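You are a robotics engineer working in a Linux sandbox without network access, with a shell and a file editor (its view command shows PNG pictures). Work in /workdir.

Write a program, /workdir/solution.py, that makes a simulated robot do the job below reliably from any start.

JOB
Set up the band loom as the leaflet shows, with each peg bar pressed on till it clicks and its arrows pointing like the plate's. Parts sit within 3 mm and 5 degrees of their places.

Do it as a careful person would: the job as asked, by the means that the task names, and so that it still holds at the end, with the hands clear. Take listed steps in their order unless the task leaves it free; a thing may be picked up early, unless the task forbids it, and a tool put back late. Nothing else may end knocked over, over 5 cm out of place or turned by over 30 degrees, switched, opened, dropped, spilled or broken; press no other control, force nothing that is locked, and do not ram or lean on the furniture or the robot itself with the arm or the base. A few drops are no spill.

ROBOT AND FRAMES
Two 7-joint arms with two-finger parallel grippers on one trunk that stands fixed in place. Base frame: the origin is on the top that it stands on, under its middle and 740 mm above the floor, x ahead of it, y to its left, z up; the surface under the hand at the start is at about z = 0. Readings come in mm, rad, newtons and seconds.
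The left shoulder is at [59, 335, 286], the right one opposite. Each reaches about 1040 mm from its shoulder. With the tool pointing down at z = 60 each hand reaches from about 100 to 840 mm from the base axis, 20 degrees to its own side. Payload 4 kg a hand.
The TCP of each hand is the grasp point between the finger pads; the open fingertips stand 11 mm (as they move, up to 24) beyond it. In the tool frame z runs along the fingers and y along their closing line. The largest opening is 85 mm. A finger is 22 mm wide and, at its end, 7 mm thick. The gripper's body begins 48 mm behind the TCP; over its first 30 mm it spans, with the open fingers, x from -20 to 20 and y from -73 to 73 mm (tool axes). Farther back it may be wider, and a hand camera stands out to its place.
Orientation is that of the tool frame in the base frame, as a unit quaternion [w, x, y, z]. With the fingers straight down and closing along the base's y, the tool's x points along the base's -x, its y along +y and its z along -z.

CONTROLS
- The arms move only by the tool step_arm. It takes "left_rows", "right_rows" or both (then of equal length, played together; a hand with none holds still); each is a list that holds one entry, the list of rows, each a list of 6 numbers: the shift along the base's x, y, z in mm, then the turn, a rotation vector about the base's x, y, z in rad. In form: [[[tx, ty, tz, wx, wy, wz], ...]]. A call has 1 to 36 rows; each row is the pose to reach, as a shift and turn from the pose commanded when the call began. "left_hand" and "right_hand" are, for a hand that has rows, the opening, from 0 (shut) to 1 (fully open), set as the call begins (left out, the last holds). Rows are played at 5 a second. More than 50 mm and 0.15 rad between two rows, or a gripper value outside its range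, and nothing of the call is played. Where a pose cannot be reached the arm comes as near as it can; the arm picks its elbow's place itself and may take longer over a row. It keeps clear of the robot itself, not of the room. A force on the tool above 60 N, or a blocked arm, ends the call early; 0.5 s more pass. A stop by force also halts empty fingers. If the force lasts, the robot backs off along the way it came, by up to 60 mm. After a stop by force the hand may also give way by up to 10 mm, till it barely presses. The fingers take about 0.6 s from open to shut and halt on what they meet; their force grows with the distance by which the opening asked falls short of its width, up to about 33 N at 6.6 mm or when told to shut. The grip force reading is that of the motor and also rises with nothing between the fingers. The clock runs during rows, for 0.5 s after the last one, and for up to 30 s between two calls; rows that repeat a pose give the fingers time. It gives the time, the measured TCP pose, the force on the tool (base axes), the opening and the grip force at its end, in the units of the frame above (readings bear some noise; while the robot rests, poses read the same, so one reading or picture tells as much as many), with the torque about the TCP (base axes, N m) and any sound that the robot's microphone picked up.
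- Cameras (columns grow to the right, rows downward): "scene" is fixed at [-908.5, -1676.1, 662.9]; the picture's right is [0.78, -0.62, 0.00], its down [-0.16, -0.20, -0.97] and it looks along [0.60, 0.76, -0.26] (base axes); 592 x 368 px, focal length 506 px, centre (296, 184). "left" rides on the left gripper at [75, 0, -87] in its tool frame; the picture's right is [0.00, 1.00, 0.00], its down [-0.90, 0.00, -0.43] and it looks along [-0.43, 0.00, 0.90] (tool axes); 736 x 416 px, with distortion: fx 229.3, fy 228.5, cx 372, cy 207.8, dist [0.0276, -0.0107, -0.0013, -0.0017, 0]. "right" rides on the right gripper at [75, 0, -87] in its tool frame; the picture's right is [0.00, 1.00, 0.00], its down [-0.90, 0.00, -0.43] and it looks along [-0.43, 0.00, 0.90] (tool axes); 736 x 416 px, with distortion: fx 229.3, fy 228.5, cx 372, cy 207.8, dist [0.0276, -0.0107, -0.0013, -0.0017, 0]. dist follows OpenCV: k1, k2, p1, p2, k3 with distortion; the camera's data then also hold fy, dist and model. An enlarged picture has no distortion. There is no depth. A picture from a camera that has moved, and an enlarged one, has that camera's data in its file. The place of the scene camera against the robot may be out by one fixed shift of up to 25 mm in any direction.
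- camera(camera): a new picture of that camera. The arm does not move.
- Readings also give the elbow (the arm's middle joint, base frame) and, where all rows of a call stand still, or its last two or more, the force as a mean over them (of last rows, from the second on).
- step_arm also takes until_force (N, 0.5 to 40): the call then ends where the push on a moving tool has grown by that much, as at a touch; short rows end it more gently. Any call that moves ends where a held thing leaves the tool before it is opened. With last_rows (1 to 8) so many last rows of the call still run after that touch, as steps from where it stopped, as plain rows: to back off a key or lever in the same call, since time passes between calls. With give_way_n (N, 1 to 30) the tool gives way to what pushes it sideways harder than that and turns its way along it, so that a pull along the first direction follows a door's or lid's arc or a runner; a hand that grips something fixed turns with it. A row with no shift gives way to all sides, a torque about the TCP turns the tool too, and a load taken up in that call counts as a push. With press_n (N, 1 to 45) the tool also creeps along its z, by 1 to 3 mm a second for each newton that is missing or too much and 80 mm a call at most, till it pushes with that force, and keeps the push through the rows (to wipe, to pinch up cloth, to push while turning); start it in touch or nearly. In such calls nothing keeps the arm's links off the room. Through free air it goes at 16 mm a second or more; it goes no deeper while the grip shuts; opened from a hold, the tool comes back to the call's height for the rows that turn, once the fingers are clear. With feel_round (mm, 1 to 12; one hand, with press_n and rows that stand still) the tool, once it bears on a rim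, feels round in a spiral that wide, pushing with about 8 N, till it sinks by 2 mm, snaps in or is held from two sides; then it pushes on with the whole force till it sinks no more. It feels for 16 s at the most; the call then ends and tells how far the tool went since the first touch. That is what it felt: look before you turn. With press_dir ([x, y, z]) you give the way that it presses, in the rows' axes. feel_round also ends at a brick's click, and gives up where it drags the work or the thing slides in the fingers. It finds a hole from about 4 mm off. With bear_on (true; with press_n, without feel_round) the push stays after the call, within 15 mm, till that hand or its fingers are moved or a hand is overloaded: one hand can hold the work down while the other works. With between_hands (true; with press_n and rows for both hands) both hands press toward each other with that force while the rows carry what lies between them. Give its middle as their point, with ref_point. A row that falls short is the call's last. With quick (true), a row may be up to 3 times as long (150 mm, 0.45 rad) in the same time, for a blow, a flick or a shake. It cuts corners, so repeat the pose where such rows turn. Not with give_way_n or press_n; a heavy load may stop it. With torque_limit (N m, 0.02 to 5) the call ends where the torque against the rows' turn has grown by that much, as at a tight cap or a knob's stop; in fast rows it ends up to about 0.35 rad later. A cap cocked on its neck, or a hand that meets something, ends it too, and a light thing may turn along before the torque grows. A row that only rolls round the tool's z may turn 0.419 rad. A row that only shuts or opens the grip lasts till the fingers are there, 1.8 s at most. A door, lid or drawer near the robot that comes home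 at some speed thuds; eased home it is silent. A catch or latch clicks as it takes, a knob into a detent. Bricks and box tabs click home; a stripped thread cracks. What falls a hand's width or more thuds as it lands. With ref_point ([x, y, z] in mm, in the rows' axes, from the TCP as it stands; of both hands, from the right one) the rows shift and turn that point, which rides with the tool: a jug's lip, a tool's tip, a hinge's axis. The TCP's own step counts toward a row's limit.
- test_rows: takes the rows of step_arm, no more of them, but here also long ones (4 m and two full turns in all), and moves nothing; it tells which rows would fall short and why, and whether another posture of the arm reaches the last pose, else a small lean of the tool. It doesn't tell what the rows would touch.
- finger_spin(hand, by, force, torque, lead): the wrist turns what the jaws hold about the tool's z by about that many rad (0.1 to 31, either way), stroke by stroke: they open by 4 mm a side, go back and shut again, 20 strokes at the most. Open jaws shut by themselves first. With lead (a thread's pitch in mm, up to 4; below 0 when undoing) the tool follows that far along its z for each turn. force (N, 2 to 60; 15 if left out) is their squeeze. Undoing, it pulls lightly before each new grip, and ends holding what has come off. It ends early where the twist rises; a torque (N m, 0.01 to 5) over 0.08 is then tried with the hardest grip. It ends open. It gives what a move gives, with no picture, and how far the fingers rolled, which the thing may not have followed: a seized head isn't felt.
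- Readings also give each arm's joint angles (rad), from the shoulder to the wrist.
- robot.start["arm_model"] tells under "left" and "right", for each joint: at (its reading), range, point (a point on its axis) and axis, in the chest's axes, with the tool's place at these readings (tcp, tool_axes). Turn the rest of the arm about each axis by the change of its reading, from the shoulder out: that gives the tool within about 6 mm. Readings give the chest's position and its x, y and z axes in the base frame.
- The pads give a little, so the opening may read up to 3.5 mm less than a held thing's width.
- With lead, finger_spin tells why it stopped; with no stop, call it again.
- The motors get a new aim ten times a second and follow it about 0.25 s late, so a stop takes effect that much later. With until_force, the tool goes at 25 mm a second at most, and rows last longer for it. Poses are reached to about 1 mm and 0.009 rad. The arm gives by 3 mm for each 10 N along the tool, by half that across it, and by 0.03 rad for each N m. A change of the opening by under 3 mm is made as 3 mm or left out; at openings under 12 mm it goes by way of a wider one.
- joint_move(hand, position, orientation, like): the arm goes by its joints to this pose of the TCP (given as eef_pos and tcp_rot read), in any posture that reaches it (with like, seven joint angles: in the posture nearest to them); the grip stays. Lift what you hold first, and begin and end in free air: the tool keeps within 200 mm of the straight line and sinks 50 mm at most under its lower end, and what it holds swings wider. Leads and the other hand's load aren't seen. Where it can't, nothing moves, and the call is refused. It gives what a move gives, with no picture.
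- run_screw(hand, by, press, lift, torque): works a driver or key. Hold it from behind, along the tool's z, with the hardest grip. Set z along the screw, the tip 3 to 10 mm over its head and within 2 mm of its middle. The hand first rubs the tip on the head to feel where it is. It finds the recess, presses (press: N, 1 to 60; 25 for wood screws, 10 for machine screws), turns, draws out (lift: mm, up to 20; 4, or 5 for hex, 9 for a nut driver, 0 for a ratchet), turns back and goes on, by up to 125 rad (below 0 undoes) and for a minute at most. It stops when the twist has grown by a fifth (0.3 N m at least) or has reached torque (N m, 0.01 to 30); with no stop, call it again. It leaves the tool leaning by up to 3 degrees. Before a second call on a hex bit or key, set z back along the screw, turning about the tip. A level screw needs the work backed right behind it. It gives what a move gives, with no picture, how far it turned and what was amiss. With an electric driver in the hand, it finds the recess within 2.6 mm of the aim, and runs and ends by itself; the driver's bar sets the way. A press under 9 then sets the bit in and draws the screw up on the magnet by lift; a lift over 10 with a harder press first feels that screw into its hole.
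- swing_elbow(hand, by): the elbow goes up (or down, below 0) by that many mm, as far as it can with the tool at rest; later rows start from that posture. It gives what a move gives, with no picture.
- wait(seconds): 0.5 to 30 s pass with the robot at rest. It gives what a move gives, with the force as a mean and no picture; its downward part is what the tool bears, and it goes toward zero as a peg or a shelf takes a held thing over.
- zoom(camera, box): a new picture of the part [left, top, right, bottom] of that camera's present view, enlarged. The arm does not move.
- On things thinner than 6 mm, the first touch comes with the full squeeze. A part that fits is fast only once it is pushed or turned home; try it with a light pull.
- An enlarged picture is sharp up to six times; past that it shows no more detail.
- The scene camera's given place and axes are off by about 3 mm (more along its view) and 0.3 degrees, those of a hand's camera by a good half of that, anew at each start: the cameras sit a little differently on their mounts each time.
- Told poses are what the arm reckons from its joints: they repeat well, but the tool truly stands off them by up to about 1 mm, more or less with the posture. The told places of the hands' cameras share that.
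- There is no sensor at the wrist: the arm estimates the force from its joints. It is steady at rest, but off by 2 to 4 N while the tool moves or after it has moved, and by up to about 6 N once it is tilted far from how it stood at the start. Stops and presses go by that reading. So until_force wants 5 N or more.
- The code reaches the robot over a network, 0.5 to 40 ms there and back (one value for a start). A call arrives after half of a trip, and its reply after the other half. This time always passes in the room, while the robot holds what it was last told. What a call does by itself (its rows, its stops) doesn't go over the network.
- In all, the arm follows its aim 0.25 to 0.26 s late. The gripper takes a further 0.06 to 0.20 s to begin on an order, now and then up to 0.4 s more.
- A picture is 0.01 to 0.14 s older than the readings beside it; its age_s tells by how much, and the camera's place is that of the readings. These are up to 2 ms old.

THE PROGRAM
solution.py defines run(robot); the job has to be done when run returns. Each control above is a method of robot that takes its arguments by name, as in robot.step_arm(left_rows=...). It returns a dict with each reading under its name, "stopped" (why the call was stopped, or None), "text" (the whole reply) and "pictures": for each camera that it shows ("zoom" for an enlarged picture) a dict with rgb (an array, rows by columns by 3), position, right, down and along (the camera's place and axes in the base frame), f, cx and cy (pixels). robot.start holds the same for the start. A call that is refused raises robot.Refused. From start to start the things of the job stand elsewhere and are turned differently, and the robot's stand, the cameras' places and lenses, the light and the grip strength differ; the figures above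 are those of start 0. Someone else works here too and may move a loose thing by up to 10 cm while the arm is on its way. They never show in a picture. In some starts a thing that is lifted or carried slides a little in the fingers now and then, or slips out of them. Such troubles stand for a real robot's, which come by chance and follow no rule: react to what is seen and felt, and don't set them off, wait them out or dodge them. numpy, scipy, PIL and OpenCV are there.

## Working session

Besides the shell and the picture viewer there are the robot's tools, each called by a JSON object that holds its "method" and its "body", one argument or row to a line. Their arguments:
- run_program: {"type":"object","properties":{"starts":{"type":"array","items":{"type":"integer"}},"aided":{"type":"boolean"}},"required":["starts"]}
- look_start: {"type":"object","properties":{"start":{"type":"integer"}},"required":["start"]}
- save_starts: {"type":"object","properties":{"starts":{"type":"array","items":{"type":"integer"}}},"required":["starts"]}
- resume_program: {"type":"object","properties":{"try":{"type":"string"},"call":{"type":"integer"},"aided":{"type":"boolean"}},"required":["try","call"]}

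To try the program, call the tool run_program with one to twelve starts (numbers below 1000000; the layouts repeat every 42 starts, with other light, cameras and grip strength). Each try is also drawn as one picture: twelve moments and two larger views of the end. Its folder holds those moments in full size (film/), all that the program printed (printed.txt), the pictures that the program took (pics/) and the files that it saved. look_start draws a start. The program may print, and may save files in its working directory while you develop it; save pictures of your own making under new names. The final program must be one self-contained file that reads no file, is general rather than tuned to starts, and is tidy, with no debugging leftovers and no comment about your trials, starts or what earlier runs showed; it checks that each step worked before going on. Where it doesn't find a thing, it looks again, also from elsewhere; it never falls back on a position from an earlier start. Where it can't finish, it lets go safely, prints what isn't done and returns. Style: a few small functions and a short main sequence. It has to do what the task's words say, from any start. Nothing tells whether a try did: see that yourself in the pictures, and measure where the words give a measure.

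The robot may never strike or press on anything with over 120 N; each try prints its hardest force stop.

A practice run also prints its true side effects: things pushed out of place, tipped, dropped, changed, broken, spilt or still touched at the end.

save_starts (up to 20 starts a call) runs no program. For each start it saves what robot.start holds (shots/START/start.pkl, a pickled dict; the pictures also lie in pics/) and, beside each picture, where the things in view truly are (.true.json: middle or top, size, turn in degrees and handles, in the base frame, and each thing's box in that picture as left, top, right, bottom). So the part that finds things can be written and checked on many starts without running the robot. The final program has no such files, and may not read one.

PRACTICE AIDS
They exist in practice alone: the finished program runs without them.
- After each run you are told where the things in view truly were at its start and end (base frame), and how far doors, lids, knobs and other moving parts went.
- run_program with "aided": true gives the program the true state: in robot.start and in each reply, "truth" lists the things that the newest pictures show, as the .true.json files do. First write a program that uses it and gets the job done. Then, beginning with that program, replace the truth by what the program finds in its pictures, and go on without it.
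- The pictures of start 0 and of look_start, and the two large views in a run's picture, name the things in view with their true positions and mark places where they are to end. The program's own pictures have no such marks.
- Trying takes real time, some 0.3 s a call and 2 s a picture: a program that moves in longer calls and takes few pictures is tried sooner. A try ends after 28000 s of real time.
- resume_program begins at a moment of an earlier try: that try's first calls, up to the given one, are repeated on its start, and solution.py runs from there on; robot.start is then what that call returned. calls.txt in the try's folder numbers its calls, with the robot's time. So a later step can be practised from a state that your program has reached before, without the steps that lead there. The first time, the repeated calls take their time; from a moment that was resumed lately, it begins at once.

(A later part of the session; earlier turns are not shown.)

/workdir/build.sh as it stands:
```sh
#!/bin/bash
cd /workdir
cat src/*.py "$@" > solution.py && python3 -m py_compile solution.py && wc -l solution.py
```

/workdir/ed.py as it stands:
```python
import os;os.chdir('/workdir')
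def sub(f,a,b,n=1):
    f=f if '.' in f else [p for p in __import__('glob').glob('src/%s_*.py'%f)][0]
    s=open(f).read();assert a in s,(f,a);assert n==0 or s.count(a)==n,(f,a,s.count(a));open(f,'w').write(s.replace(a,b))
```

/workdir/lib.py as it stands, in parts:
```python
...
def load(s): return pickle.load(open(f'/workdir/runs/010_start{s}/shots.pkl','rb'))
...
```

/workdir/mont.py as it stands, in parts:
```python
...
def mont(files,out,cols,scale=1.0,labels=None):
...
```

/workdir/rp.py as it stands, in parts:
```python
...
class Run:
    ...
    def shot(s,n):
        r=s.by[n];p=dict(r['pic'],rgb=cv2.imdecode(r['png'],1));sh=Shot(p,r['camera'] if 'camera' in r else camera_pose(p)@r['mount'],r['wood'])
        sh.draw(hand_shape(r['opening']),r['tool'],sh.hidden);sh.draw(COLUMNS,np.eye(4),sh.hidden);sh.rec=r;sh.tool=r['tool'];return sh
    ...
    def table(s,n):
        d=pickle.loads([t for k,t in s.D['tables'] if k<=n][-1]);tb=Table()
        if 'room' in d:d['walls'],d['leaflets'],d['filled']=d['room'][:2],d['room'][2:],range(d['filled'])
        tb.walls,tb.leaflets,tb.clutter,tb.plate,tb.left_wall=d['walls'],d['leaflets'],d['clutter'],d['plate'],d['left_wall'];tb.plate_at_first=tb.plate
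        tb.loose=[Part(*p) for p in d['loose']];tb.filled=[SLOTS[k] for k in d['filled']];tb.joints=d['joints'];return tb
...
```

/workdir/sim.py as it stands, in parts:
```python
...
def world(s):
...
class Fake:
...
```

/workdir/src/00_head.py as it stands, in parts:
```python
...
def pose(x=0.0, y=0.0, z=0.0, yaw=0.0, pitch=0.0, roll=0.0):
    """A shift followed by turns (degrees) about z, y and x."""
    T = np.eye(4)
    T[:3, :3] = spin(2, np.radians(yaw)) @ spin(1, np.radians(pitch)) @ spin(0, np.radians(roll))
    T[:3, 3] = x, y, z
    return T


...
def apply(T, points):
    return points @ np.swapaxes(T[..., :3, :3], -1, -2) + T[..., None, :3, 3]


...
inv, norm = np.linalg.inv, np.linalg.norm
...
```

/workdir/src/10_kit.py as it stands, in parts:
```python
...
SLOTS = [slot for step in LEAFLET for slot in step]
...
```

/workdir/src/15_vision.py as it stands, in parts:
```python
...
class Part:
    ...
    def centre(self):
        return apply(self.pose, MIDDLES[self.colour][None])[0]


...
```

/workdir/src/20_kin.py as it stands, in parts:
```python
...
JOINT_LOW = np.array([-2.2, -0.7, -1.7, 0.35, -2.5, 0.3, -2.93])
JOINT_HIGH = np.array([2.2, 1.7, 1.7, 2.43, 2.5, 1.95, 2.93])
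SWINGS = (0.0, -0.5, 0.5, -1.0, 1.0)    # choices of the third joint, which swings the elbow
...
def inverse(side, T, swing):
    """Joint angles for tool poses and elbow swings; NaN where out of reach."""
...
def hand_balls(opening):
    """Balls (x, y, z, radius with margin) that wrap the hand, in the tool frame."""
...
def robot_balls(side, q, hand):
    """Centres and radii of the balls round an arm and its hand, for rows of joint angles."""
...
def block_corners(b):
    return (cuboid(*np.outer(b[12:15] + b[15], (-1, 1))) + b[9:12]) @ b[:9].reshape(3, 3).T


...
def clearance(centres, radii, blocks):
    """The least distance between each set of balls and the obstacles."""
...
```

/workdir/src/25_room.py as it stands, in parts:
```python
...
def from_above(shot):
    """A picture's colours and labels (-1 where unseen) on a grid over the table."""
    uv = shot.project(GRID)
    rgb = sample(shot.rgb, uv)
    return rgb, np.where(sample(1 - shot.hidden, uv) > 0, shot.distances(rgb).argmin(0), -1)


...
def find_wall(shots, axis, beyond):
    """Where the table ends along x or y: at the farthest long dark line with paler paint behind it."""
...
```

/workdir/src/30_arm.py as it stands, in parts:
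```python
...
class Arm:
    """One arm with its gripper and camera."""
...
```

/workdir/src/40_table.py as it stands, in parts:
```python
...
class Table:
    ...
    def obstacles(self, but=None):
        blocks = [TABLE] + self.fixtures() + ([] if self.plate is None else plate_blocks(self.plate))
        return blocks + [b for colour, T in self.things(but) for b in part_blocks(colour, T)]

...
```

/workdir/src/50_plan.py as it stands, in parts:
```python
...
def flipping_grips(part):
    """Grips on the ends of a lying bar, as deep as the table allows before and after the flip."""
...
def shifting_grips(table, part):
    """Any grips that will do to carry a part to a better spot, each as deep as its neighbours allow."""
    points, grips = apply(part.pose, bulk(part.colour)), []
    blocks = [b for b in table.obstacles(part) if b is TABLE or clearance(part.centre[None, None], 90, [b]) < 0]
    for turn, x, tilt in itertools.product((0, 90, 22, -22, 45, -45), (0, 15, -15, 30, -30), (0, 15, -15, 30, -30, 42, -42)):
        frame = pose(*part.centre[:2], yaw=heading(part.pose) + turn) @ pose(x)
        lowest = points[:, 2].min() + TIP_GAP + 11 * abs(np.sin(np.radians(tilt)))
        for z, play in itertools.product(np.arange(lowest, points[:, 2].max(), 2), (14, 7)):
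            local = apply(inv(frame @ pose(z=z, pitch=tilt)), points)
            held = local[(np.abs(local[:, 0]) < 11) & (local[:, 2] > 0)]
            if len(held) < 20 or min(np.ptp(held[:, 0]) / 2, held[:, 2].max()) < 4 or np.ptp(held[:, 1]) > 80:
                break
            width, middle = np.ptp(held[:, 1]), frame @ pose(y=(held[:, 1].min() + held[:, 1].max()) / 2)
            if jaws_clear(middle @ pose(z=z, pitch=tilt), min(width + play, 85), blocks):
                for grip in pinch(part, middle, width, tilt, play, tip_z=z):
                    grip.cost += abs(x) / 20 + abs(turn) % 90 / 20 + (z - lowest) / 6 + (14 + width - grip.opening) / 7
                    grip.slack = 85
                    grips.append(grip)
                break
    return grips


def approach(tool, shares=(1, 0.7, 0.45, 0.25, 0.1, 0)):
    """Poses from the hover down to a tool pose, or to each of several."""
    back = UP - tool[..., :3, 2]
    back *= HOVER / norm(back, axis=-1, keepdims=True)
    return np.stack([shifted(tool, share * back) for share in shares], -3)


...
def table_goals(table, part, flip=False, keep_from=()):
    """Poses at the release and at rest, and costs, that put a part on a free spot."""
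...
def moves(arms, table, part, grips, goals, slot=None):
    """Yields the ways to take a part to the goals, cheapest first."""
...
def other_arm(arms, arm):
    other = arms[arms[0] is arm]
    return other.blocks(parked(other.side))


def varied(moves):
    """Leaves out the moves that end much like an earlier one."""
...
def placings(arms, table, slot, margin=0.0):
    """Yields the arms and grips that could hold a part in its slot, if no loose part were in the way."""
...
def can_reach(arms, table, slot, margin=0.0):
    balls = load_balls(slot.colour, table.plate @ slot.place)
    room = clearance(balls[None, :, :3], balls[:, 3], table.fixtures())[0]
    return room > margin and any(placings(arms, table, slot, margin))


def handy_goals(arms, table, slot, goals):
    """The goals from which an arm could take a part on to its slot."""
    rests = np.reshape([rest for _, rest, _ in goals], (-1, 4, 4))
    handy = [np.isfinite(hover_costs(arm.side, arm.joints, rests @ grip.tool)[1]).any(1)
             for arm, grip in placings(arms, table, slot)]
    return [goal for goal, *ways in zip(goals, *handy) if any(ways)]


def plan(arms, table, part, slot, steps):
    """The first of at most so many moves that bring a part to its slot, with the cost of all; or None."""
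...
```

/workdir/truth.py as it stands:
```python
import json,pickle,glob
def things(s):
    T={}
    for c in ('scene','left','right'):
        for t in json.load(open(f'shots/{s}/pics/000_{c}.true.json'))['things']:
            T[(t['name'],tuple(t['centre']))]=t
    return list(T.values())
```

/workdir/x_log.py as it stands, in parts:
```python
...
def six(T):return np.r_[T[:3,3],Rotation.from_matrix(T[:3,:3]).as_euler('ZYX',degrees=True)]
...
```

```bash
cd /workdir && cat > t2.py <<'E'
from sim import *
for s,xy in((2,(86,417)),(36,(55,413)),(37,(149,-403))):
    tb=world(s);rob=Fake();arms=[Arm(rob,'left'),Arm(rob,'right')]
    part=min(tb.loose,key=lambda p:norm(p.centre[:2]-xy));tb.loose=[p for p in tb.loose if p is part]
    print(s,part.colour,six(part.pose).round(),'wall',tb.left_wall,'plate',tb.plate[:2,3].round())
    arm=arms[xy[1]<0];B=np.array(tb.obstacles(part)+other_arm(arms,arm));rows=[]
    for g in shifting_grips(tb,part)+flipping_grips(part):
        tool=part.pose@g.tool;hand=hand_balls(g.opening)
        hc=clearance(apply(approach(tool),hand[:,:3]),hand[:,3],B)
        for sw in SWINGS:
            q=inverse(arm.side,approach(tool,(1,0)),sw);sl=np.minimum(q-JOINT_LOW,JOINT_HIGH-q).min(0)
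            if not np.isfinite(sl).all():continue
            ac=clearance(*robot_balls(arm.side,q,hand[-1:]),B).min()
            rows.append((min(sl.min()*200,hc[1:].min()-1.5,hc[0]-8,ac-10),round(sl.min(),2),sl.argmin()+1,round(hc.min()),round(hc[0]),round(ac),sw,six(tool).round().tolist()))
    rows.sort(key=lambda r:-r[0])
    for r in rows[:5]:print('  ',np.round(r[:7],2),r[7])
E
python3 t2.py 2>&1 | cut -c1-200; python3 -c "
import pickle
m=pickle.load(open('/workdir/shots/0/start.pkl','rb'))['arm_model']['left']
print([j['range'] for j in (m['joints'] if isinstance(m,dict) and 'joints' in m else m)] )"
```

```text
2 green [ 86. 417.   8. -94.   0.  90.] wall 645.0 plate [274.  99.]
   [-2.91  0.07  4.    6.    7.    7.    0.5 ] [86.0, 426.0, 26.0, -139.0, -42.0, 180.0]
   [-2.91  0.07  4.    6.    7.    7.    1.  ] [86.0, 426.0, 26.0, -139.0, -42.0, 180.0]
   [-2.91  0.07  4.    6.    7.    7.    0.5 ] [86.0, 426.0, 26.0, 41.0, 42.0, 180.0]
   [-2.91  0.07  4.    6.    7.    7.    1.  ] [86.0, 426.0, 26.0, 41.0, 42.0, 180.0]
   [-11.91  -0.06   4.     5.     9.    36.     0.5 ] [94.0, 435.0, 29.0, -139.0, -30.0, 180.0]
36 purple [  55.  413.    8. -152.    0.   90.] wall 545.0 plate [324.  12.]
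   [-1.83 -0.01  4.    5.   28.   28.    0.5 ] [95.0, 431.0, 28.0, 6.0, 42.0, 180.0]
   [-1.83 -0.01  4.    5.   28.   28.    1.  ] [95.0, 431.0, 28.0, 6.0, 42.0, 180.0]
   [-1.83 -0.01  4.    5.   23.   28.    0.5 ] [95.0, 431.0, 28.0, -174.0, -42.0, 180.0]
   [-1.83 -0.01  4.    5.   23.   28.    1.  ] [95.0, 431.0, 28.0, -174.0, -42.0, 180.0]
   [-10.22  -0.05   4.     6.    17.    27.     0.5 ] [79.0, 432.0, 27.0, -174.0, -42.0, 180.0]
37 pink [ 149. -403.    8.  -72.    0.   90.] wall 545.0 plate [325.   0.]
   [-3.74 -0.02  4.   -1.   15.   51.   -0.5 ] [141.0, -418.0, 29.0, 108.0, -30.0, 180.0]
   [-3.74 -0.02  4.   -1.   15.   51.    0.5 ] [141.0, -418.0, 29.0, 108.0, -30.0, 180.0]
   [-3.74 -0.02  4.   -1.   15.   52.   -1.  ] [141.0, -418.0, 29.0, 108.0, -30.0, 180.0]
   [-3.74 -0.02  4.   -1.   15.   52.    1.  ] [141.0, -418.0, 29.0, 108.0, -30.0, 180.0]
   [-8.54  0.07  4.   -7.   23.   52.   -0.5 ] [132.0, -384.0, 27.0, 153.0, -42.0, 180.0]Traceback (most recent call last):
  File "<string>", line 4, in <module>
    print([j['range'] for j in (m['joints'] if isinstance(m,dict) and 'joints' in m else m)] )
           ~^^^^^^^^^
TypeError: string indices must be integers, not 'str'
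```

```bash
cd /workdir && python3 - <<'E'
from ed import *
sub('20','2.43','2.48')
sub('50','''    for turn, x, tilt in itertools.product((0, 90, 22, -22, 45, -45), (0, 15, -15, 30, -30), (0, 15, -15, 30, -30, 42, -42)):''','''    for turn, x, tilt in itertools.product((0, 90, 22, -22, 45, -45), range(-30, 31, 15), range(-52, 53, 13)):''')
E
python3 t2.py 2>&1 | cut -c1-200; time python3 sim.py 2 36 37
```

```text
2 green [ 86. 417.   8. -94.   0.  90.] wall 645.0 plate [274.  99.]
   [ 4.76  0.08  4.    6.   17.   17.    0.5 ] [85.0, 426.0, 27.0, -139.0, -39.0, 180.0]
   [ 4.76  0.08  4.    6.   17.   17.    1.  ] [85.0, 426.0, 27.0, -139.0, -39.0, 180.0]
   [ 4.76  0.08  4.    6.   17.   17.    0.5 ] [85.0, 426.0, 27.0, 41.0, 39.0, 180.0]
   [ 4.76  0.08  4.    6.   17.   17.    1.  ] [85.0, 426.0, 27.0, 41.0, 39.0, 180.0]
   [-4.97  0.13  4.    5.    5.    5.    0.5 ] [96.0, 438.0, 28.0, -139.0, -39.0, 180.0]
36 purple [  55.  413.    8. -152.    0.   90.] wall 545.0 plate [324.  12.]
   [ 3.9   0.14  4.    5.   22.   22.    0.5 ] [82.0, 433.0, 26.0, -174.0, -52.0, 180.0]
   [ 3.9   0.14  4.    5.   22.   22.    1.  ] [82.0, 433.0, 26.0, -174.0, -52.0, 180.0]
   [-0.42 -0.    4.    5.   17.   31.    0.5 ] [94.0, 430.0, 28.0, -174.0, -39.0, 180.0]
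   [-0.42 -0.    4.    5.   17.   31.    1.  ] [94.0, 430.0, 28.0, -174.0, -39.0, 180.0]
   [-0.42 -0.    4.    5.   29.   31.    0.5 ] [94.0, 430.0, 28.0, 6.0, 39.0, 180.0]
37 pink [ 149. -403.    8.  -72.    0.   90.] wall 545.0 plate [325.   0.]
   [-5.88  0.08  4.   -4.   14.   52.   -0.5 ] [132.0, -384.0, 27.0, 153.0, -39.0, 180.0]
   [-5.88  0.08  4.   -4.   14.   52.    0.5 ] [132.0, -384.0, 27.0, 153.0, -39.0, 180.0]
   [-5.88  0.08  4.   -4.   14.   54.   -1.  ] [132.0, -384.0, 27.0, 153.0, -39.0, 180.0]
   [-5.88  0.08  4.   -4.   14.   54.    1.  ] [132.0, -384.0, 27.0, 153.0, -39.0, 180.0]
   [-6.05  0.08  4.   -5.   11.   53.   -0.5 ] [145.0, -355.0, 26.0, -117.0, -52.0, -180.0]
2 ok w645 l t707 jm15 cpu16 .........S.S.S...S.DDD  
36 ok w545 l1 t570 jm4 cpu15 ........S.S.S.S.DDSD  
37 FAIL w545 l1 t541 jm3 cpu17 ......S..SS.S.S.DDD [('pink', [149.0, -403.0, -72.0])] 
real	0m34.296s
user	0m49.884s
sys	0m0.483s
```

```bash
cd /workdir && ./build.sh x_log.py
```

```text
1762 solution.py
```

{"method": "run_program", "body": {
  "starts": [2,36,37,12,17,39],
  "aided": true
}}

```text
start 2: the program ran to its end; ended at 1018 s after 667 calls; force stops 0; side effects: none; picture: runs/019_start2/film.png
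truly, at the start (base frame, mm): loom plate middle [275.0, 100.0, 11.0], turned -90.0 degrees; band cup middle [224.0, 340.0, 13.0], turned 12.0 degrees; band cup middle [443.0, -231.0, 13.0], turned 55.0 degrees; band hook middle [139.0, -39.0, 7.0], turned 89.0 degrees; short peg bar middle [391.0, -87.0, 8.0], turned 142.0 degrees; long peg bar middle [201.0, -143.0, 8.0], turned 69.0 degrees; short peg bar middle [353.0, -199.0, 8.0], turned -2.0 degrees; medium peg bar middle [265.0, -74.0, 8.0], turned -102.0 degrees; medium peg bar middle [96.0, 75.0, 8.0], turned 161.0 degrees; medium peg bar middle [11.0, 165.0, 8.0], turned -160.0 degrees; long peg bar middle [209.0, -237.0, 8.0], turned -148.0 degrees; short peg bar middle [327.0, -268.0, 8.0], turned 38.0 degrees; long peg bar middle [317.0, 298.0, 8.0], turned -80.0 degrees; medium peg bar middle [156.0, 545.0, 8.0], turned -136.0 degrees; medium peg bar middle [510.0, 374.0, 8.0], turned -38.0 degrees; short peg bar middle [97.0, 141.0, 8.0], turned 138.0 degrees
truly, at the end (base frame, mm): loom plate middle [273.0, 100.0, 11.0], turned -90.0 degrees; band cup middle [286.0, 242.0, 13.0], turned 90.0 degrees; band cup middle [286.0, -41.0, 13.0], turned -90.0 degrees; band hook middle [192.0, 126.0, 19.0], turned -90.0 degrees; short peg bar middle [350.0, 41.0, 22.0], turned -90.0 degrees; long peg bar middle [286.0, 160.0, 22.0], turned -90.0 degrees; short peg bar middle [286.0, 100.0, 22.0], turned -90.0 degrees; medium peg bar middle [318.0, 160.0, 22.0], turned -90.0 degrees; medium peg bar middle [318.0, 100.0, 22.0], turned -90.0 degrees; medium peg bar middle [254.0, 160.0, 22.0], turned -90.0 degrees; long peg bar middle [286.0, 40.0, 22.0], turned -90.0 degrees; short peg bar middle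 [222.0, 160.0, 22.0], turned -90.0 degrees; long peg bar middle [350.0, 101.0, 22.0], turned -90.0 degrees; medium peg bar middle [318.0, 40.0, 22.0], turned -89.0 degrees; medium peg bar middle [254.0, 40.0, 22.0], turned -90.0 degrees; medium peg bar middle [254.0, 100.0, 22.0], turned -90.0 degrees
Setback: the part is not where it was
Setback: the part has slid in the fingers
Setback: the part is not where it was
The loom is set up.

start 36: the program ran to its end; ended at 1054 s after 711 calls; force stops 0; side effects: none; picture: runs/019_start36/film.png
truly, at the start (base frame, mm): loom plate middle [324.0, 12.0, 11.0], turned -88.0 degrees; band cup middle [500.0, 298.0, 13.0], turned -16.0 degrees; band cup middle [114.0, -111.0, 13.0], turned -42.0 degrees; band hook middle [194.0, -12.0, 7.0], turned -88.0 degrees; short peg bar middle [426.0, -376.0, 8.0], turned 89.0 degrees; long peg bar middle [462.0, -7.0, 8.0], turned -89.0 degrees; short peg bar middle [290.0, -330.0, 8.0], turned -71.0 degrees; medium peg bar middle [378.0, -172.0, 8.0], turned -59.0 degrees; medium peg bar middle [294.0, 319.0, 8.0], turned -33.0 degrees; long peg bar middle [113.0, -12.0, 8.0], turned 168.0 degrees; short peg bar middle [166.0, -363.0, 8.0], turned -10.0 degrees; long peg bar middle [290.0, 208.0, 8.0], turned -58.0 degrees; medium peg bar middle [374.0, 266.0, 8.0], turned -172.0 degrees; medium peg bar middle [82.0, 235.0, 8.0], turned -155.0 degrees; medium peg bar middle [49.0, 424.0, 8.0], turned -152.0 degrees; short peg bar middle [394.0, 204.0, 8.0], turned -2.0 degrees
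truly, at the end (base frame, mm): loom plate middle [319.0, 14.0, 11.0], turned -89.0 degrees; band cup middle [330.0, 156.0, 13.0], turned 91.0 degrees; band cup middle [336.0, -128.0, 13.0], turned -88.0 degrees; band hook middle [238.0, 36.0, 19.0], turned -88.0 degrees; short peg bar middle [267.0, 73.0, 22.0], turned -88.0 degrees; long peg bar middle [396.0, 16.0, 22.0], turned -89.0 degrees; short peg bar middle [332.0, 14.0, 22.0], turned -89.0 degrees; medium peg bar middle [363.0, 75.0, 22.0], turned -89.0 degrees; medium peg bar middle [299.0, 73.0, 22.0], turned -89.0 degrees; medium peg bar middle [366.0, -45.0, 22.0], turned -89.0 degrees; long peg bar middle [334.0, -46.0, 22.0], turned -89.0 degrees; short peg bar middle [270.0, -47.0, 22.0], turned -89.0 degrees; long peg bar middle [331.0, 74.0, 22.0], turned -89.0 degrees; medium peg bar middle [364.0, 15.0, 22.0], turned -89.0 degrees; medium peg bar middle [300.0, 13.0, 22.0], turned -89.0 degrees; medium peg bar middle [302.0, -47.0, 22.0], turned -89.0 degrees
Setback: the grip missed
Setback: the part is not where it was
Setback: the part is not seen in its place
The loom is set up.

start 37: the program ran to its end; ended at 927 s after 633 calls; force stops 0; side effects: none; picture: runs/019_start37/film.png
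truly, at the start (base frame, mm): loom plate middle [325.0, 0.0, 11.0], turned -90.0 degrees; band cup middle [507.0, 305.0, 13.0], turned 145.0 degrees; band cup middle [322.0, -224.0, 13.0], turned -135.0 degrees; band hook middle [454.0, -44.0, 7.0], turned -90.0 degrees; short peg bar middle [124.0, -56.0, 8.0], turned -153.0 degrees; long peg bar middle [141.0, 31.0, 8.0], turned -85.0 degrees; short peg bar middle [394.0, -364.0, 8.0], turned 140.0 degrees; medium peg bar middle [16.0, -230.0, 8.0], turned -102.0 degrees; medium peg bar middle [226.0, -297.0, 8.0], turned 63.0 degrees; medium peg bar middle [170.0, 454.0, 8.0], turned 117.0 degrees; long peg bar middle [137.0, -407.0, 8.0], turned -72.0 degrees; short peg bar middle [171.0, -127.0, 8.0], turned 20.0 degrees; long peg bar middle [383.0, 438.0, 8.0], turned 64.0 degrees; medium peg bar middle [159.0, 292.0, 8.0], turned -138.0 degrees; medium peg bar middle [206.0, 189.0, 8.0], turned 82.0 degrees; short peg bar middle [163.0, 113.0, 8.0], turned 124.0 degrees
truly, at the end (base frame, mm): loom plate middle [319.0, 3.0, 11.0], turned -90.0 degrees; band cup middle [332.0, 145.0, 13.0], turned 90.0 degrees; band cup middle [332.0, -139.0, 13.0], turned -90.0 degrees; band hook middle [239.0, 27.0, 19.0], turned -90.0 degrees; short peg bar middle [268.0, -57.0, 22.0], turned -90.0 degrees; long peg bar middle [332.0, -57.0, 22.0], turned -90.0 degrees; short peg bar middle [268.0, 63.0, 22.0], turned -90.0 degrees; medium peg bar middle [364.0, -57.0, 22.0], turned -90.0 degrees; medium peg bar middle [364.0, 3.0, 22.0], turned -90.0 degrees; medium peg bar middle [300.0, -57.0, 22.0], turned -90.0 degrees; long peg bar middle [268.0, 3.0, 22.0], turned -90.0 degrees; short peg bar middle [396.0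, -57.0, 22.0], turned -90.0 degrees; long peg bar middle [332.0, 63.0, 22.0], turned -90.0 degrees; medium peg bar middle [300.0, 3.0, 22.0], turned -90.0 degrees; medium peg bar middle [364.0, 63.0, 22.0], turned -90.0 degrees; medium peg bar middle [300.0, 63.0, 22.0], turned -90.0 degrees
Setback: stopped in row 5 (left hand): the held thing left the tool
Setback: the part is not where it was
The loom is set up.

start 12: the program ran to its end; ended at 957 s after 626 calls; force stops 0; side effects: none; picture: runs/019_start12/film.png
truly, at the start (base frame, mm): loom plate middle [333.0, 290.0, 11.0], turned -91.0 degrees; band cup middle [402.0, 476.0, 13.0], turned 8.0 degrees; band cup middle [267.0, 85.0, 13.0], turned 102.0 degrees; short peg bar middle [408.0, 76.0, 8.0], turned 137.0 degrees; long peg bar middle [221.0, -30.0, 8.0], turned 100.0 degrees; short peg bar middle [337.0, -4.0, 8.0], turned 65.0 degrees; medium peg bar middle [469.0, 5.0, 8.0], turned -163.0 degrees; medium peg bar middle [345.0, -109.0, 8.0], turned -130.0 degrees; medium peg bar middle [270.0, 679.0, 8.0], turned -134.0 degrees; long peg bar middle [-19.0, 208.0, 8.0], turned 45.0 degrees; short peg bar middle [185.0, 165.0, 8.0], turned 59.0 degrees; long peg bar middle [297.0, 497.0, 8.0], turned -4.0 degrees; medium peg bar middle [396.0, 566.0, 8.0], turned 97.0 degrees; medium peg bar middle [498.0, 624.0, 8.0], turned 125.0 degrees; short peg bar middle [209.0, 565.0, 8.0], turned 137.0 degrees; long peg bar middle [159.0, 258.0, 8.0], turned 52.0 degrees
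truly, at the end (base frame, mm): loom plate middle [331.0, 294.0, 11.0], turned -92.0 degrees; band cup middle [348.0, 435.0, 13.0], turned 89.0 degrees; band cup middle [340.0, 152.0, 13.0], turned -92.0 degrees; band hook middle [251.0, 322.0, 19.0], turned -91.0 degrees; short peg bar middle [407.0, 232.0, 22.0], turned -92.0 degrees; long peg bar middle [343.0, 234.0, 22.0], turned -92.0 degrees; short peg bar middle [279.0, 236.0, 22.0], turned -91.0 degrees; medium peg bar middle [376.0, 293.0, 22.0], turned -91.0 degrees; medium peg bar middle [314.0, 355.0, 22.0], turned -91.0 degrees; medium peg bar middle [312.0, 295.0, 22.0], turned -92.0 degrees; long peg bar middle [280.0, 295.0, 22.0], turned -92.0 degrees; short peg bar middle [410.0, 352.0, 22.0], turned -92.0 degrees; long peg bar middle [346.0, 354.0, 22.0], turned -92.0 degrees; medium peg bar middle [311.0, 235.0, 22.0], turned -91.0 degrees; medium peg bar middle [378.0, 353.0, 22.0], turned -91.0 degrees; medium peg bar middle [375.0, 233.0, 22.0], turned -91.0 degrees
Setback: stopped in row 6 (right hand): the held thing left the tool
Setback: the part is not where it was
Setback: the part does not go in
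The loom is set up.

start 17: the program ran to its end; ended at 1131 s after 741 calls; force stops 0; side effects: none; picture: runs/019_start17/film.png
truly, at the start (base frame, mm): loom plate middle [320.0, 277.0, 11.0], turned 180.0 degrees; band cup middle [410.0, 454.0, 13.0], turned -76.0 degrees; band cup middle [355.0, -5.0, 13.0], turned 78.0 degrees; band hook middle [133.0, 341.0, 7.0], turned -91.0 degrees; short peg bar middle [491.0, -80.0, 8.0], turned -70.0 degrees; long peg bar middle [206.0, 89.0, 8.0], turned -109.0 degrees; short peg bar middle [334.0, -127.0, 8.0], turned -121.0 degrees; medium peg bar middle [389.0, 92.0, 8.0], turned 80.0 degrees; medium peg bar middle [146.0, -37.0, 8.0], turned -49.0 degrees; medium peg bar middle [231.0, 593.0, 8.0], turned 73.0 degrees; long peg bar middle [5.0, 110.0, 8.0], turned 172.0 degrees; short peg bar middle [474.0, -2.0, 8.0], turned -38.0 degrees; long peg bar middle [286.0, 737.0, 8.0], turned -120.0 degrees; medium peg bar middle [216.0, 454.0, 8.0], turned 138.0 degrees; medium peg bar middle [330.0, 448.0, 8.0], turned -44.0 degrees; medium peg bar middle [202.0, 671.0, 8.0], turned -31.0 degrees
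truly, at the end (base frame, mm): loom plate middle [297.0, 260.0, 11.0], turned -170.0 degrees; band cup middle [440.0, 271.0, 13.0], turned 10.0 degrees; band cup middle [160.0, 224.0, 13.0], turned -171.0 degrees; band hook middle [309.0, 344.0, 19.0], turned -170.0 degrees; short peg bar middle [251.0, 174.0, 22.0], turned -170.0 degrees; long peg bar middle [310.0, 184.0, 22.0], turned -170.0 degrees; short peg bar middle [230.0, 300.0, 22.0], turned -170.0 degrees; medium peg bar middle [305.0, 216.0, 22.0], turned -170.0 degrees; medium peg bar middle [235.0, 269.0, 22.0], turned -170.0 degrees; medium peg bar middle [246.0, 206.0, 22.0], turned -170.0 degrees; long peg bar middle [240.0, 237.0, 22.0], turned -170.0 degrees; short peg bar middle [369.0, 194.0, 22.0], turned -171.0 degrees; long peg bar middle [289.0, 310.0, 22.0], turned -170.0 degrees; medium peg bar middle [294.0, 279.0, 22.0], turned -170.0 degrees; medium peg bar middle [364.0, 226.0, 22.0], turned -170.0 degrees; medium peg bar middle [353.0, 289.0, 22.0], turned -170.0 degrees
Setback: stopped (right hand): the held thing left the tool
Setback: the part has slid in the fingers
Setback: stopped in row 4 (left hand): the held thing left the tool
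Setback: stopped in row 6 (left hand): the held thing left the tool
Setback: stopped in row 6 (right hand): the held thing left the tool
Setback: the part has slid in the fingers
The loom is set up.

start 39: the program ran to its end; ended at 503 s after 356 calls; force stops 0; side effects: none; picture: runs/019_start39/film.png
truly, at the start (base frame, mm): loom plate middle [375.0, 349.0, 11.0], turned -91.0 degrees; band cup middle [390.0, 685.0, 13.0], turned 89.0 degrees; band cup middle [203.0, 202.0, 13.0], turned 41.0 degrees; band hook middle [387.0, 521.0, 7.0], turned 12.0 degrees; short peg bar middle [324.0, 187.0, 8.0], turned 167.0 degrees; long peg bar middle [95.0, 216.0, 8.0], turned -46.0 degrees; short peg bar middle [95.0, 83.0, 8.0], turned -48.0 degrees; medium peg bar middle [625.0, 17.0, 8.0], turned -45.0 degrees; medium peg bar middle [424.0, 68.0, 8.0], turned 95.0 degrees; medium peg bar middle [494.0, 609.0, 8.0], turned 35.0 degrees; long peg bar middle [325.0, 121.0, 8.0], turned -156.0 degrees; short peg bar middle [166.0, 353.0, 8.0], turned -114.0 degrees; long peg bar middle [82.0, 628.0, 8.0], turned -84.0 degrees; medium peg bar middle [411.0, 766.0, 8.0], turned 138.0 degrees; medium peg bar middle [299.0, 589.0, 8.0], turned 162.0 degrees; long peg bar middle [138.0, 725.0, 8.0], turned 170.0 degrees
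truly, at the end (base frame, mm): loom plate middle [372.0, 349.0, 11.0], turned -91.0 degrees; band cup middle [390.0, 685.0, 13.0], turned 89.0 degrees; band cup middle [203.0, 202.0, 13.0], turned 41.0 degrees; band hook middle [387.0, 521.0, 7.0], turned 12.0 degrees; short peg bar middle [449.0, 408.0, 22.0], turned -91.0 degrees; long peg bar middle [385.0, 409.0, 22.0], turned -91.0 degrees; short peg bar middle [95.0, 83.0, 8.0], turned -48.0 degrees; medium peg bar middle [417.0, 348.0, 22.0], turned -91.0 degrees; medium peg bar middle [417.0, 408.0, 22.0], turned -91.0 degrees; medium peg bar middle [494.0, 609.0, 8.0], turned 35.0 degrees; long peg bar middle [449.0, 348.0, 22.0], turned -91.0 degrees; short peg bar middle [385.0, 349.0, 22.0], turned -91.0 degrees; long peg bar middle [82.0, 628.0, 8.0], turned -84.0 degrees; medium peg bar middle [411.0, 766.0, 8.0], turned 138.0 degrees; medium peg bar middle [299.0, 589.0, 8.0], turned 162.0 degrees; medium peg bar middle [416.0, 288.0, 22.0], turned -91.0 degrees
Setback: the part is not where it was
Not in place: {'pink': 2, 'purple': 3, 'green': 2, 'orange': 1, 'blue': 1, 'yellow': 1}
```

```bash
cd /workdir; for s in 2 36 37 12 17 39; do echo "--- $s"; W=150 ./lg 019_start$s | grep '^!! SET\|^slide\|^identify\|^inspect\|^cpu\|False' | sed "s/'make_move', //g"; done; W=200 ./lg 019_start39 | tail -40
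```

```text
--- 2
!! SETBACK the part is not where it was ['take', 'lies_as_expected']
sits_in_hand False cpu0.1
!! SETBACK the part has slid in the fingers ['seat', 'check']
!! SETBACK the part is not where it was ['take', 'lies_as_expected']
inspect 18 cpu0.6
cpu43
--- 36
!! SETBACK the grip missed ['take', 'clasp', 'check']
!! SETBACK the part is not where it was ['take', 'lies_as_expected']
identify_askew ('!!', 'pink', array([111.16, -23.81,   9.7 , 167.46,   1.18,  92.43]), np.float64(0.92)) cpu2.0
sits_in_slot False cpu0.0
!! SETBACK the part is not seen in its place ['seat']
inspect 18 cpu0.4
cpu50
--- 37
!! SETBACK stopped in row 5 (left hand): the held thing left the tool ['put_down', 'go_over', 'travel', 'check']
!! SETBACK the part is not where it was ['take', 'lies_as_expected']
inspect 18 cpu0.5
cpu46
--- 12
!! SETBACK stopped in row 6 (right hand): the held thing left the tool ['take', 'check']
!! SETBACK the part is not where it was ['take', 'lies_as_expected']
!! SETBACK the part does not go in ['seat', 'check']
inspect 18 cpu0.5
cpu35
--- 17
!! SETBACK stopped (right hand): the held thing left the tool ['put_down', 'go_over', 'travel', 'check']
sits_in_hand False cpu0.1
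!! SETBACK the part has slid in the fingers ['seat', 'check']
!! SETBACK stopped in row 4 (left hand): the held thing left the tool ['seat', 'go_over', 'travel', 'check']
!! SETBACK stopped in row 6 (left hand): the held thing left the tool ['put_down', 'go_over', 'travel', 'check']
!! SETBACK stopped in row 6 (right hand): the held thing left the tool ['seat', 'go_over', 'travel', 'check']
sits_in_hand False cpu0.1
!! SETBACK the part has slid in the fingers ['seat', 'check']
next_move False cpu0.0
slide_plate ('!!', True, array([ -23.24,  -17.79,    0.  , -350.04,   -0.  ,    0.  ])) cpu1.0
inspect 18 cpu0.4
cpu51
--- 39
!! SETBACK the part is not where it was ['take', 'lies_as_expected']
next_move False cpu3.0
next_move False cpu2.9
next_move False cpu2.9
next_move False cpu3.0
next_move False cpu2.9
next_move False cpu2.9
cpu45
  #320 t448.6 step_ l n4  [303.3 174.2  42.3] F [-1.3 -0.8  2.3] w 30.0 0.1  
  #321 t449.9 step_ l n4 {'until_force': 10} [304.1 173.9  27.6] F [-0.5 -2.2  1.4] w 30.0 0.1  
  #322 t451.2 step_ l n2 {'left_hand': 0.0} [304.1 173.9  27.6] F [-0.4 -2.2  1.5] w 16.1 29.6  
  #323 t452.9 step_ l n6  [303.7 174.3  88. ] F [ 0.5 -0.2  2.2] w 16.1 29.9  
  #324 t455.2 step_ l n9  [386.1 349.2  95.8] F [-1.5 -4.   1. ] w 16.1 29.7  
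   fit 325 plate d [ 0.18  0.06  0.36  0.02  0.06 -0.03] agr0.84
  #326 t456.4 step_ l n3  [385.9 349.6  65.6] F [-1.3 -1.8 -0.5] w 16.1 29.9  
   fit 327 green d [-0.08 -0.06  0.   -0.    0.    0.  ] agr0.97
sits_in_hand True cpu0.1
   fit 328 plate d [ 0.31 -0.03  0.14  0.    0.07 -0.04] agr0.83
  #329 t457.7 step_ l n3  [385.3 349.3  53.7] F [-0.5 -2.8  0.1] w 16.1 29.8  
  #330 t459.8 step_ l n7 {'until_force': 8} [385.8 349.   38.2] F [-0.8 -0.4  2.9] w 16.1 29.6 stopped in row 7 (left hand): TOUCH 
  #331 t461.3 step_ l n5 {'press_n': 30} [385.6 348.8  36.7] F [-4.6 -1.9 30.1] w 16.1 29.7  {'heard': 'snap'}
  #332 t463.5 step_ l n2 {'left_hand': 0.24} [384.8 348.7  36.7] F [-1.  -0.8  1.5] w 20.4 0.1  
  #333 t465.2 step_ l n6  [385.2 349.3  86.5] F [-1.1 -1.3  1.8] w 20.4 0.0  
   fit 334 plate d [-0.43 -0.77  0.56 -0.01  0.1   0.03] agr0.82
sits_in_slot True cpu0.0
next_move False cpu3.0
  #336 t469.9 step_ l n5 {'left_hand': 1.0} [266.8 424.1 229.2] F [-0.5  0.6  2.4] w 85.2 0.0  
   fit 337 plate d [-1.3  -0.61 -0.21 -0.08 -0.01 -0.02] agr0.69
  #338 t471.8 step_ l n3 {'left_hand': 1.0} [371.2 349.7 209.3] F [-1.3 -2.3  2.2] w 85.2 0.1  
next_move False cpu2.9
  #340 t476.8 step_ l n3 {'left_hand': 1.0} [267.4 425.1 229.5] F [ 0.3 -1.4  0.2] w 85.2 0.0  
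   fit 341 plate d [ 0.26  0.94 -0.09  0.1   0.04  0.02] agr0.74
  #342 t478.7 step_ l n3 {'left_hand': 1.0} [370.4 350.6 209.7] F [-1.8  0.4  1.5] w 85.2 0.1  
next_move False cpu2.9
  #344 t483.7 step_ l n3 {'left_hand': 1.0} [268.3 424.5 229.2] F [-0.9 -1.2  1.9] w 85.2 0.0  
   fit 345 plate d [ 0.04 -0.45 -0.15 -0.03  0.04  0.01] agr0.74
  #346 t485.0 step_ l n3 {'left_hand': 1.0} [373.3 348.9 209.2] F [-1.1  0.6  0. ] w 85.2 0.2  
next_move False cpu3.0
  #348 t489.2 step_ l n3 {'left_hand': 1.0} [267.1 424.6 229.2] F [-1.4 -1.4  2.7] w 85.2 0.0  
   fit 349 plate d [-0.3  -0.2  -0.24 -0.11  0.   -0.01] agr0.68
  #350 t491.2 step_ l n3 {'left_hand': 1.0} [371.3 350.2 208.9] F [-1.5 -2.   1.5] w 85.2 0.0  
next_move False cpu2.9
  #352 t495.4 step_ l n3 {'left_hand': 1.0} [265.7 425.8 229. ] F [-0.2 -1.7  0.8] w 85.2 0.0  
   fit 353 plate d [-0.27  0.24 -0.22  0.07  0.01 -0.01] agr0.71
  #354 t496.5 step_ l n3 {'left_hand': 1.0} [371.4 350.4 209.3] F [-1.8 -0.7 -0.6] w 85.2 0.1  
next_move False cpu2.9
  #356 t502.6 step_ l n9  [366.1 330.2 578.9] F [-0.7 -1.7  2.5] w 85.2 0.2  
cpu45
```

```bash
cd /workdir && cat > t2.py <<'E'
from sim import *
R=Run('019_start39');tb=R.table(9999);rob=Fake();arms=[Arm(rob,'left'),Arm(rob,'right')]
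g=min(tb.loose,key=lambda p:norm(p.centre[:2]-(304,174)));tb.loose.remove(g);tb.filled.append(SLOTS[7])
print(len(tb.filled),tb.left_wall,[(p.colour,*six(p.pose)[[0,1,3,5]].round()) for p in tb.loose if p.colour=='pink'])
slot=[s for s in SLOTS[:9] if s not in tb.filled][0];print(slot.colour,six(tb.plate@slot.place))
print([(a.side,six(tb.plate@slot.place@g.tool).round()) for a,g in placings(arms,tb,slot)],can_reach(arms,tb,slot,6))
print([np.r_[block_corners(b).min(0),block_corners(b).max(0)].round() for b in tb.clutter if block_corners(b)[:,1].max()>-60])
for part in [p for p in tb.loose if p.colour=='pink']:
    G=table_goals(tb,part,True);H=handy_goals(arms,tb,slot,G)
    print(part.centre.round(),len(G),len(H),len(list(itertools.islice(moves(arms,tb,part,flipping_grips(part),H),50))))
    for k,m in enumerate(varied(moves(arms,tb,part,shifting_grips(tb,part),table_goals(tb,part)))):
        if k>5:break
        b,part.pose=part.pose,m.rest
        G=table_goals(tb,part,True);H=handy_goals(arms,tb,slot,G)
        M=list(itertools.islice(varied(moves(arms,tb,part,flipping_grips(part),H)),30))
        print('  ',k,six(m.rest).round()[[0,1,3]],'%.1f'%m.cost,len(G),len(H),len(M),plan(arms,tb,part,slot,2) is not None)
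        part.pose=b
E
python3 t2.py 2>&1 | sed 's/np.float64//g' | cut -c1-400
```

```text
8 580.0 [('pink', (95.0), (630.0), (-84.0), (90.0)), ('pink', (136.0), (714.0), (170.0), (90.0))]
pink [384.93 288.31   8.   -90.64   0.     0.  ]
[('left', array([ 385.,  288.,   36.,  -91.,    0., -180.])), ('left', array([385., 288.,  36.,  89.,   0., 180.])), ('right', array([ 385.,  288.,   36.,  -91.,    0., -180.])), ('right', array([385., 288.,  36.,  89.,   0., 180.]))] True
[]
[ 82. 629.   8.] 324 254 0
[138. 727.   8.] 329 259 0
```

```bash
cd /workdir && cat > t2.py <<'E'
from rp import *
R=Run('019_start39');W=[r['n'] for r in R.D['shots'] if r['pic']['f']<300][:5];print(W)
S=[R.shot(n) for n in W];ims=[]
for sh in S[:4]:
    rgb,lab=from_above(sh);ims.append(np.clip(rgb[::-1,::-1,::-1],0,255).astype(np.uint8))
mont([S[0].rgb[...,::-1].astype(np.uint8),S[3].rgb[...,::-1].astype(np.uint8),cv2.resize(ims[0],(736,416)),cv2.resize(ims[3],(736,416))],'v/a.png',2,1,[0,3,0,3])
print(find_wall(S[:2],1,400),find_wall(S[:4],1,400))
E
python3 t2.py
```

```text
[2, 12, 18, 30, 37]
470.0 580.0
```

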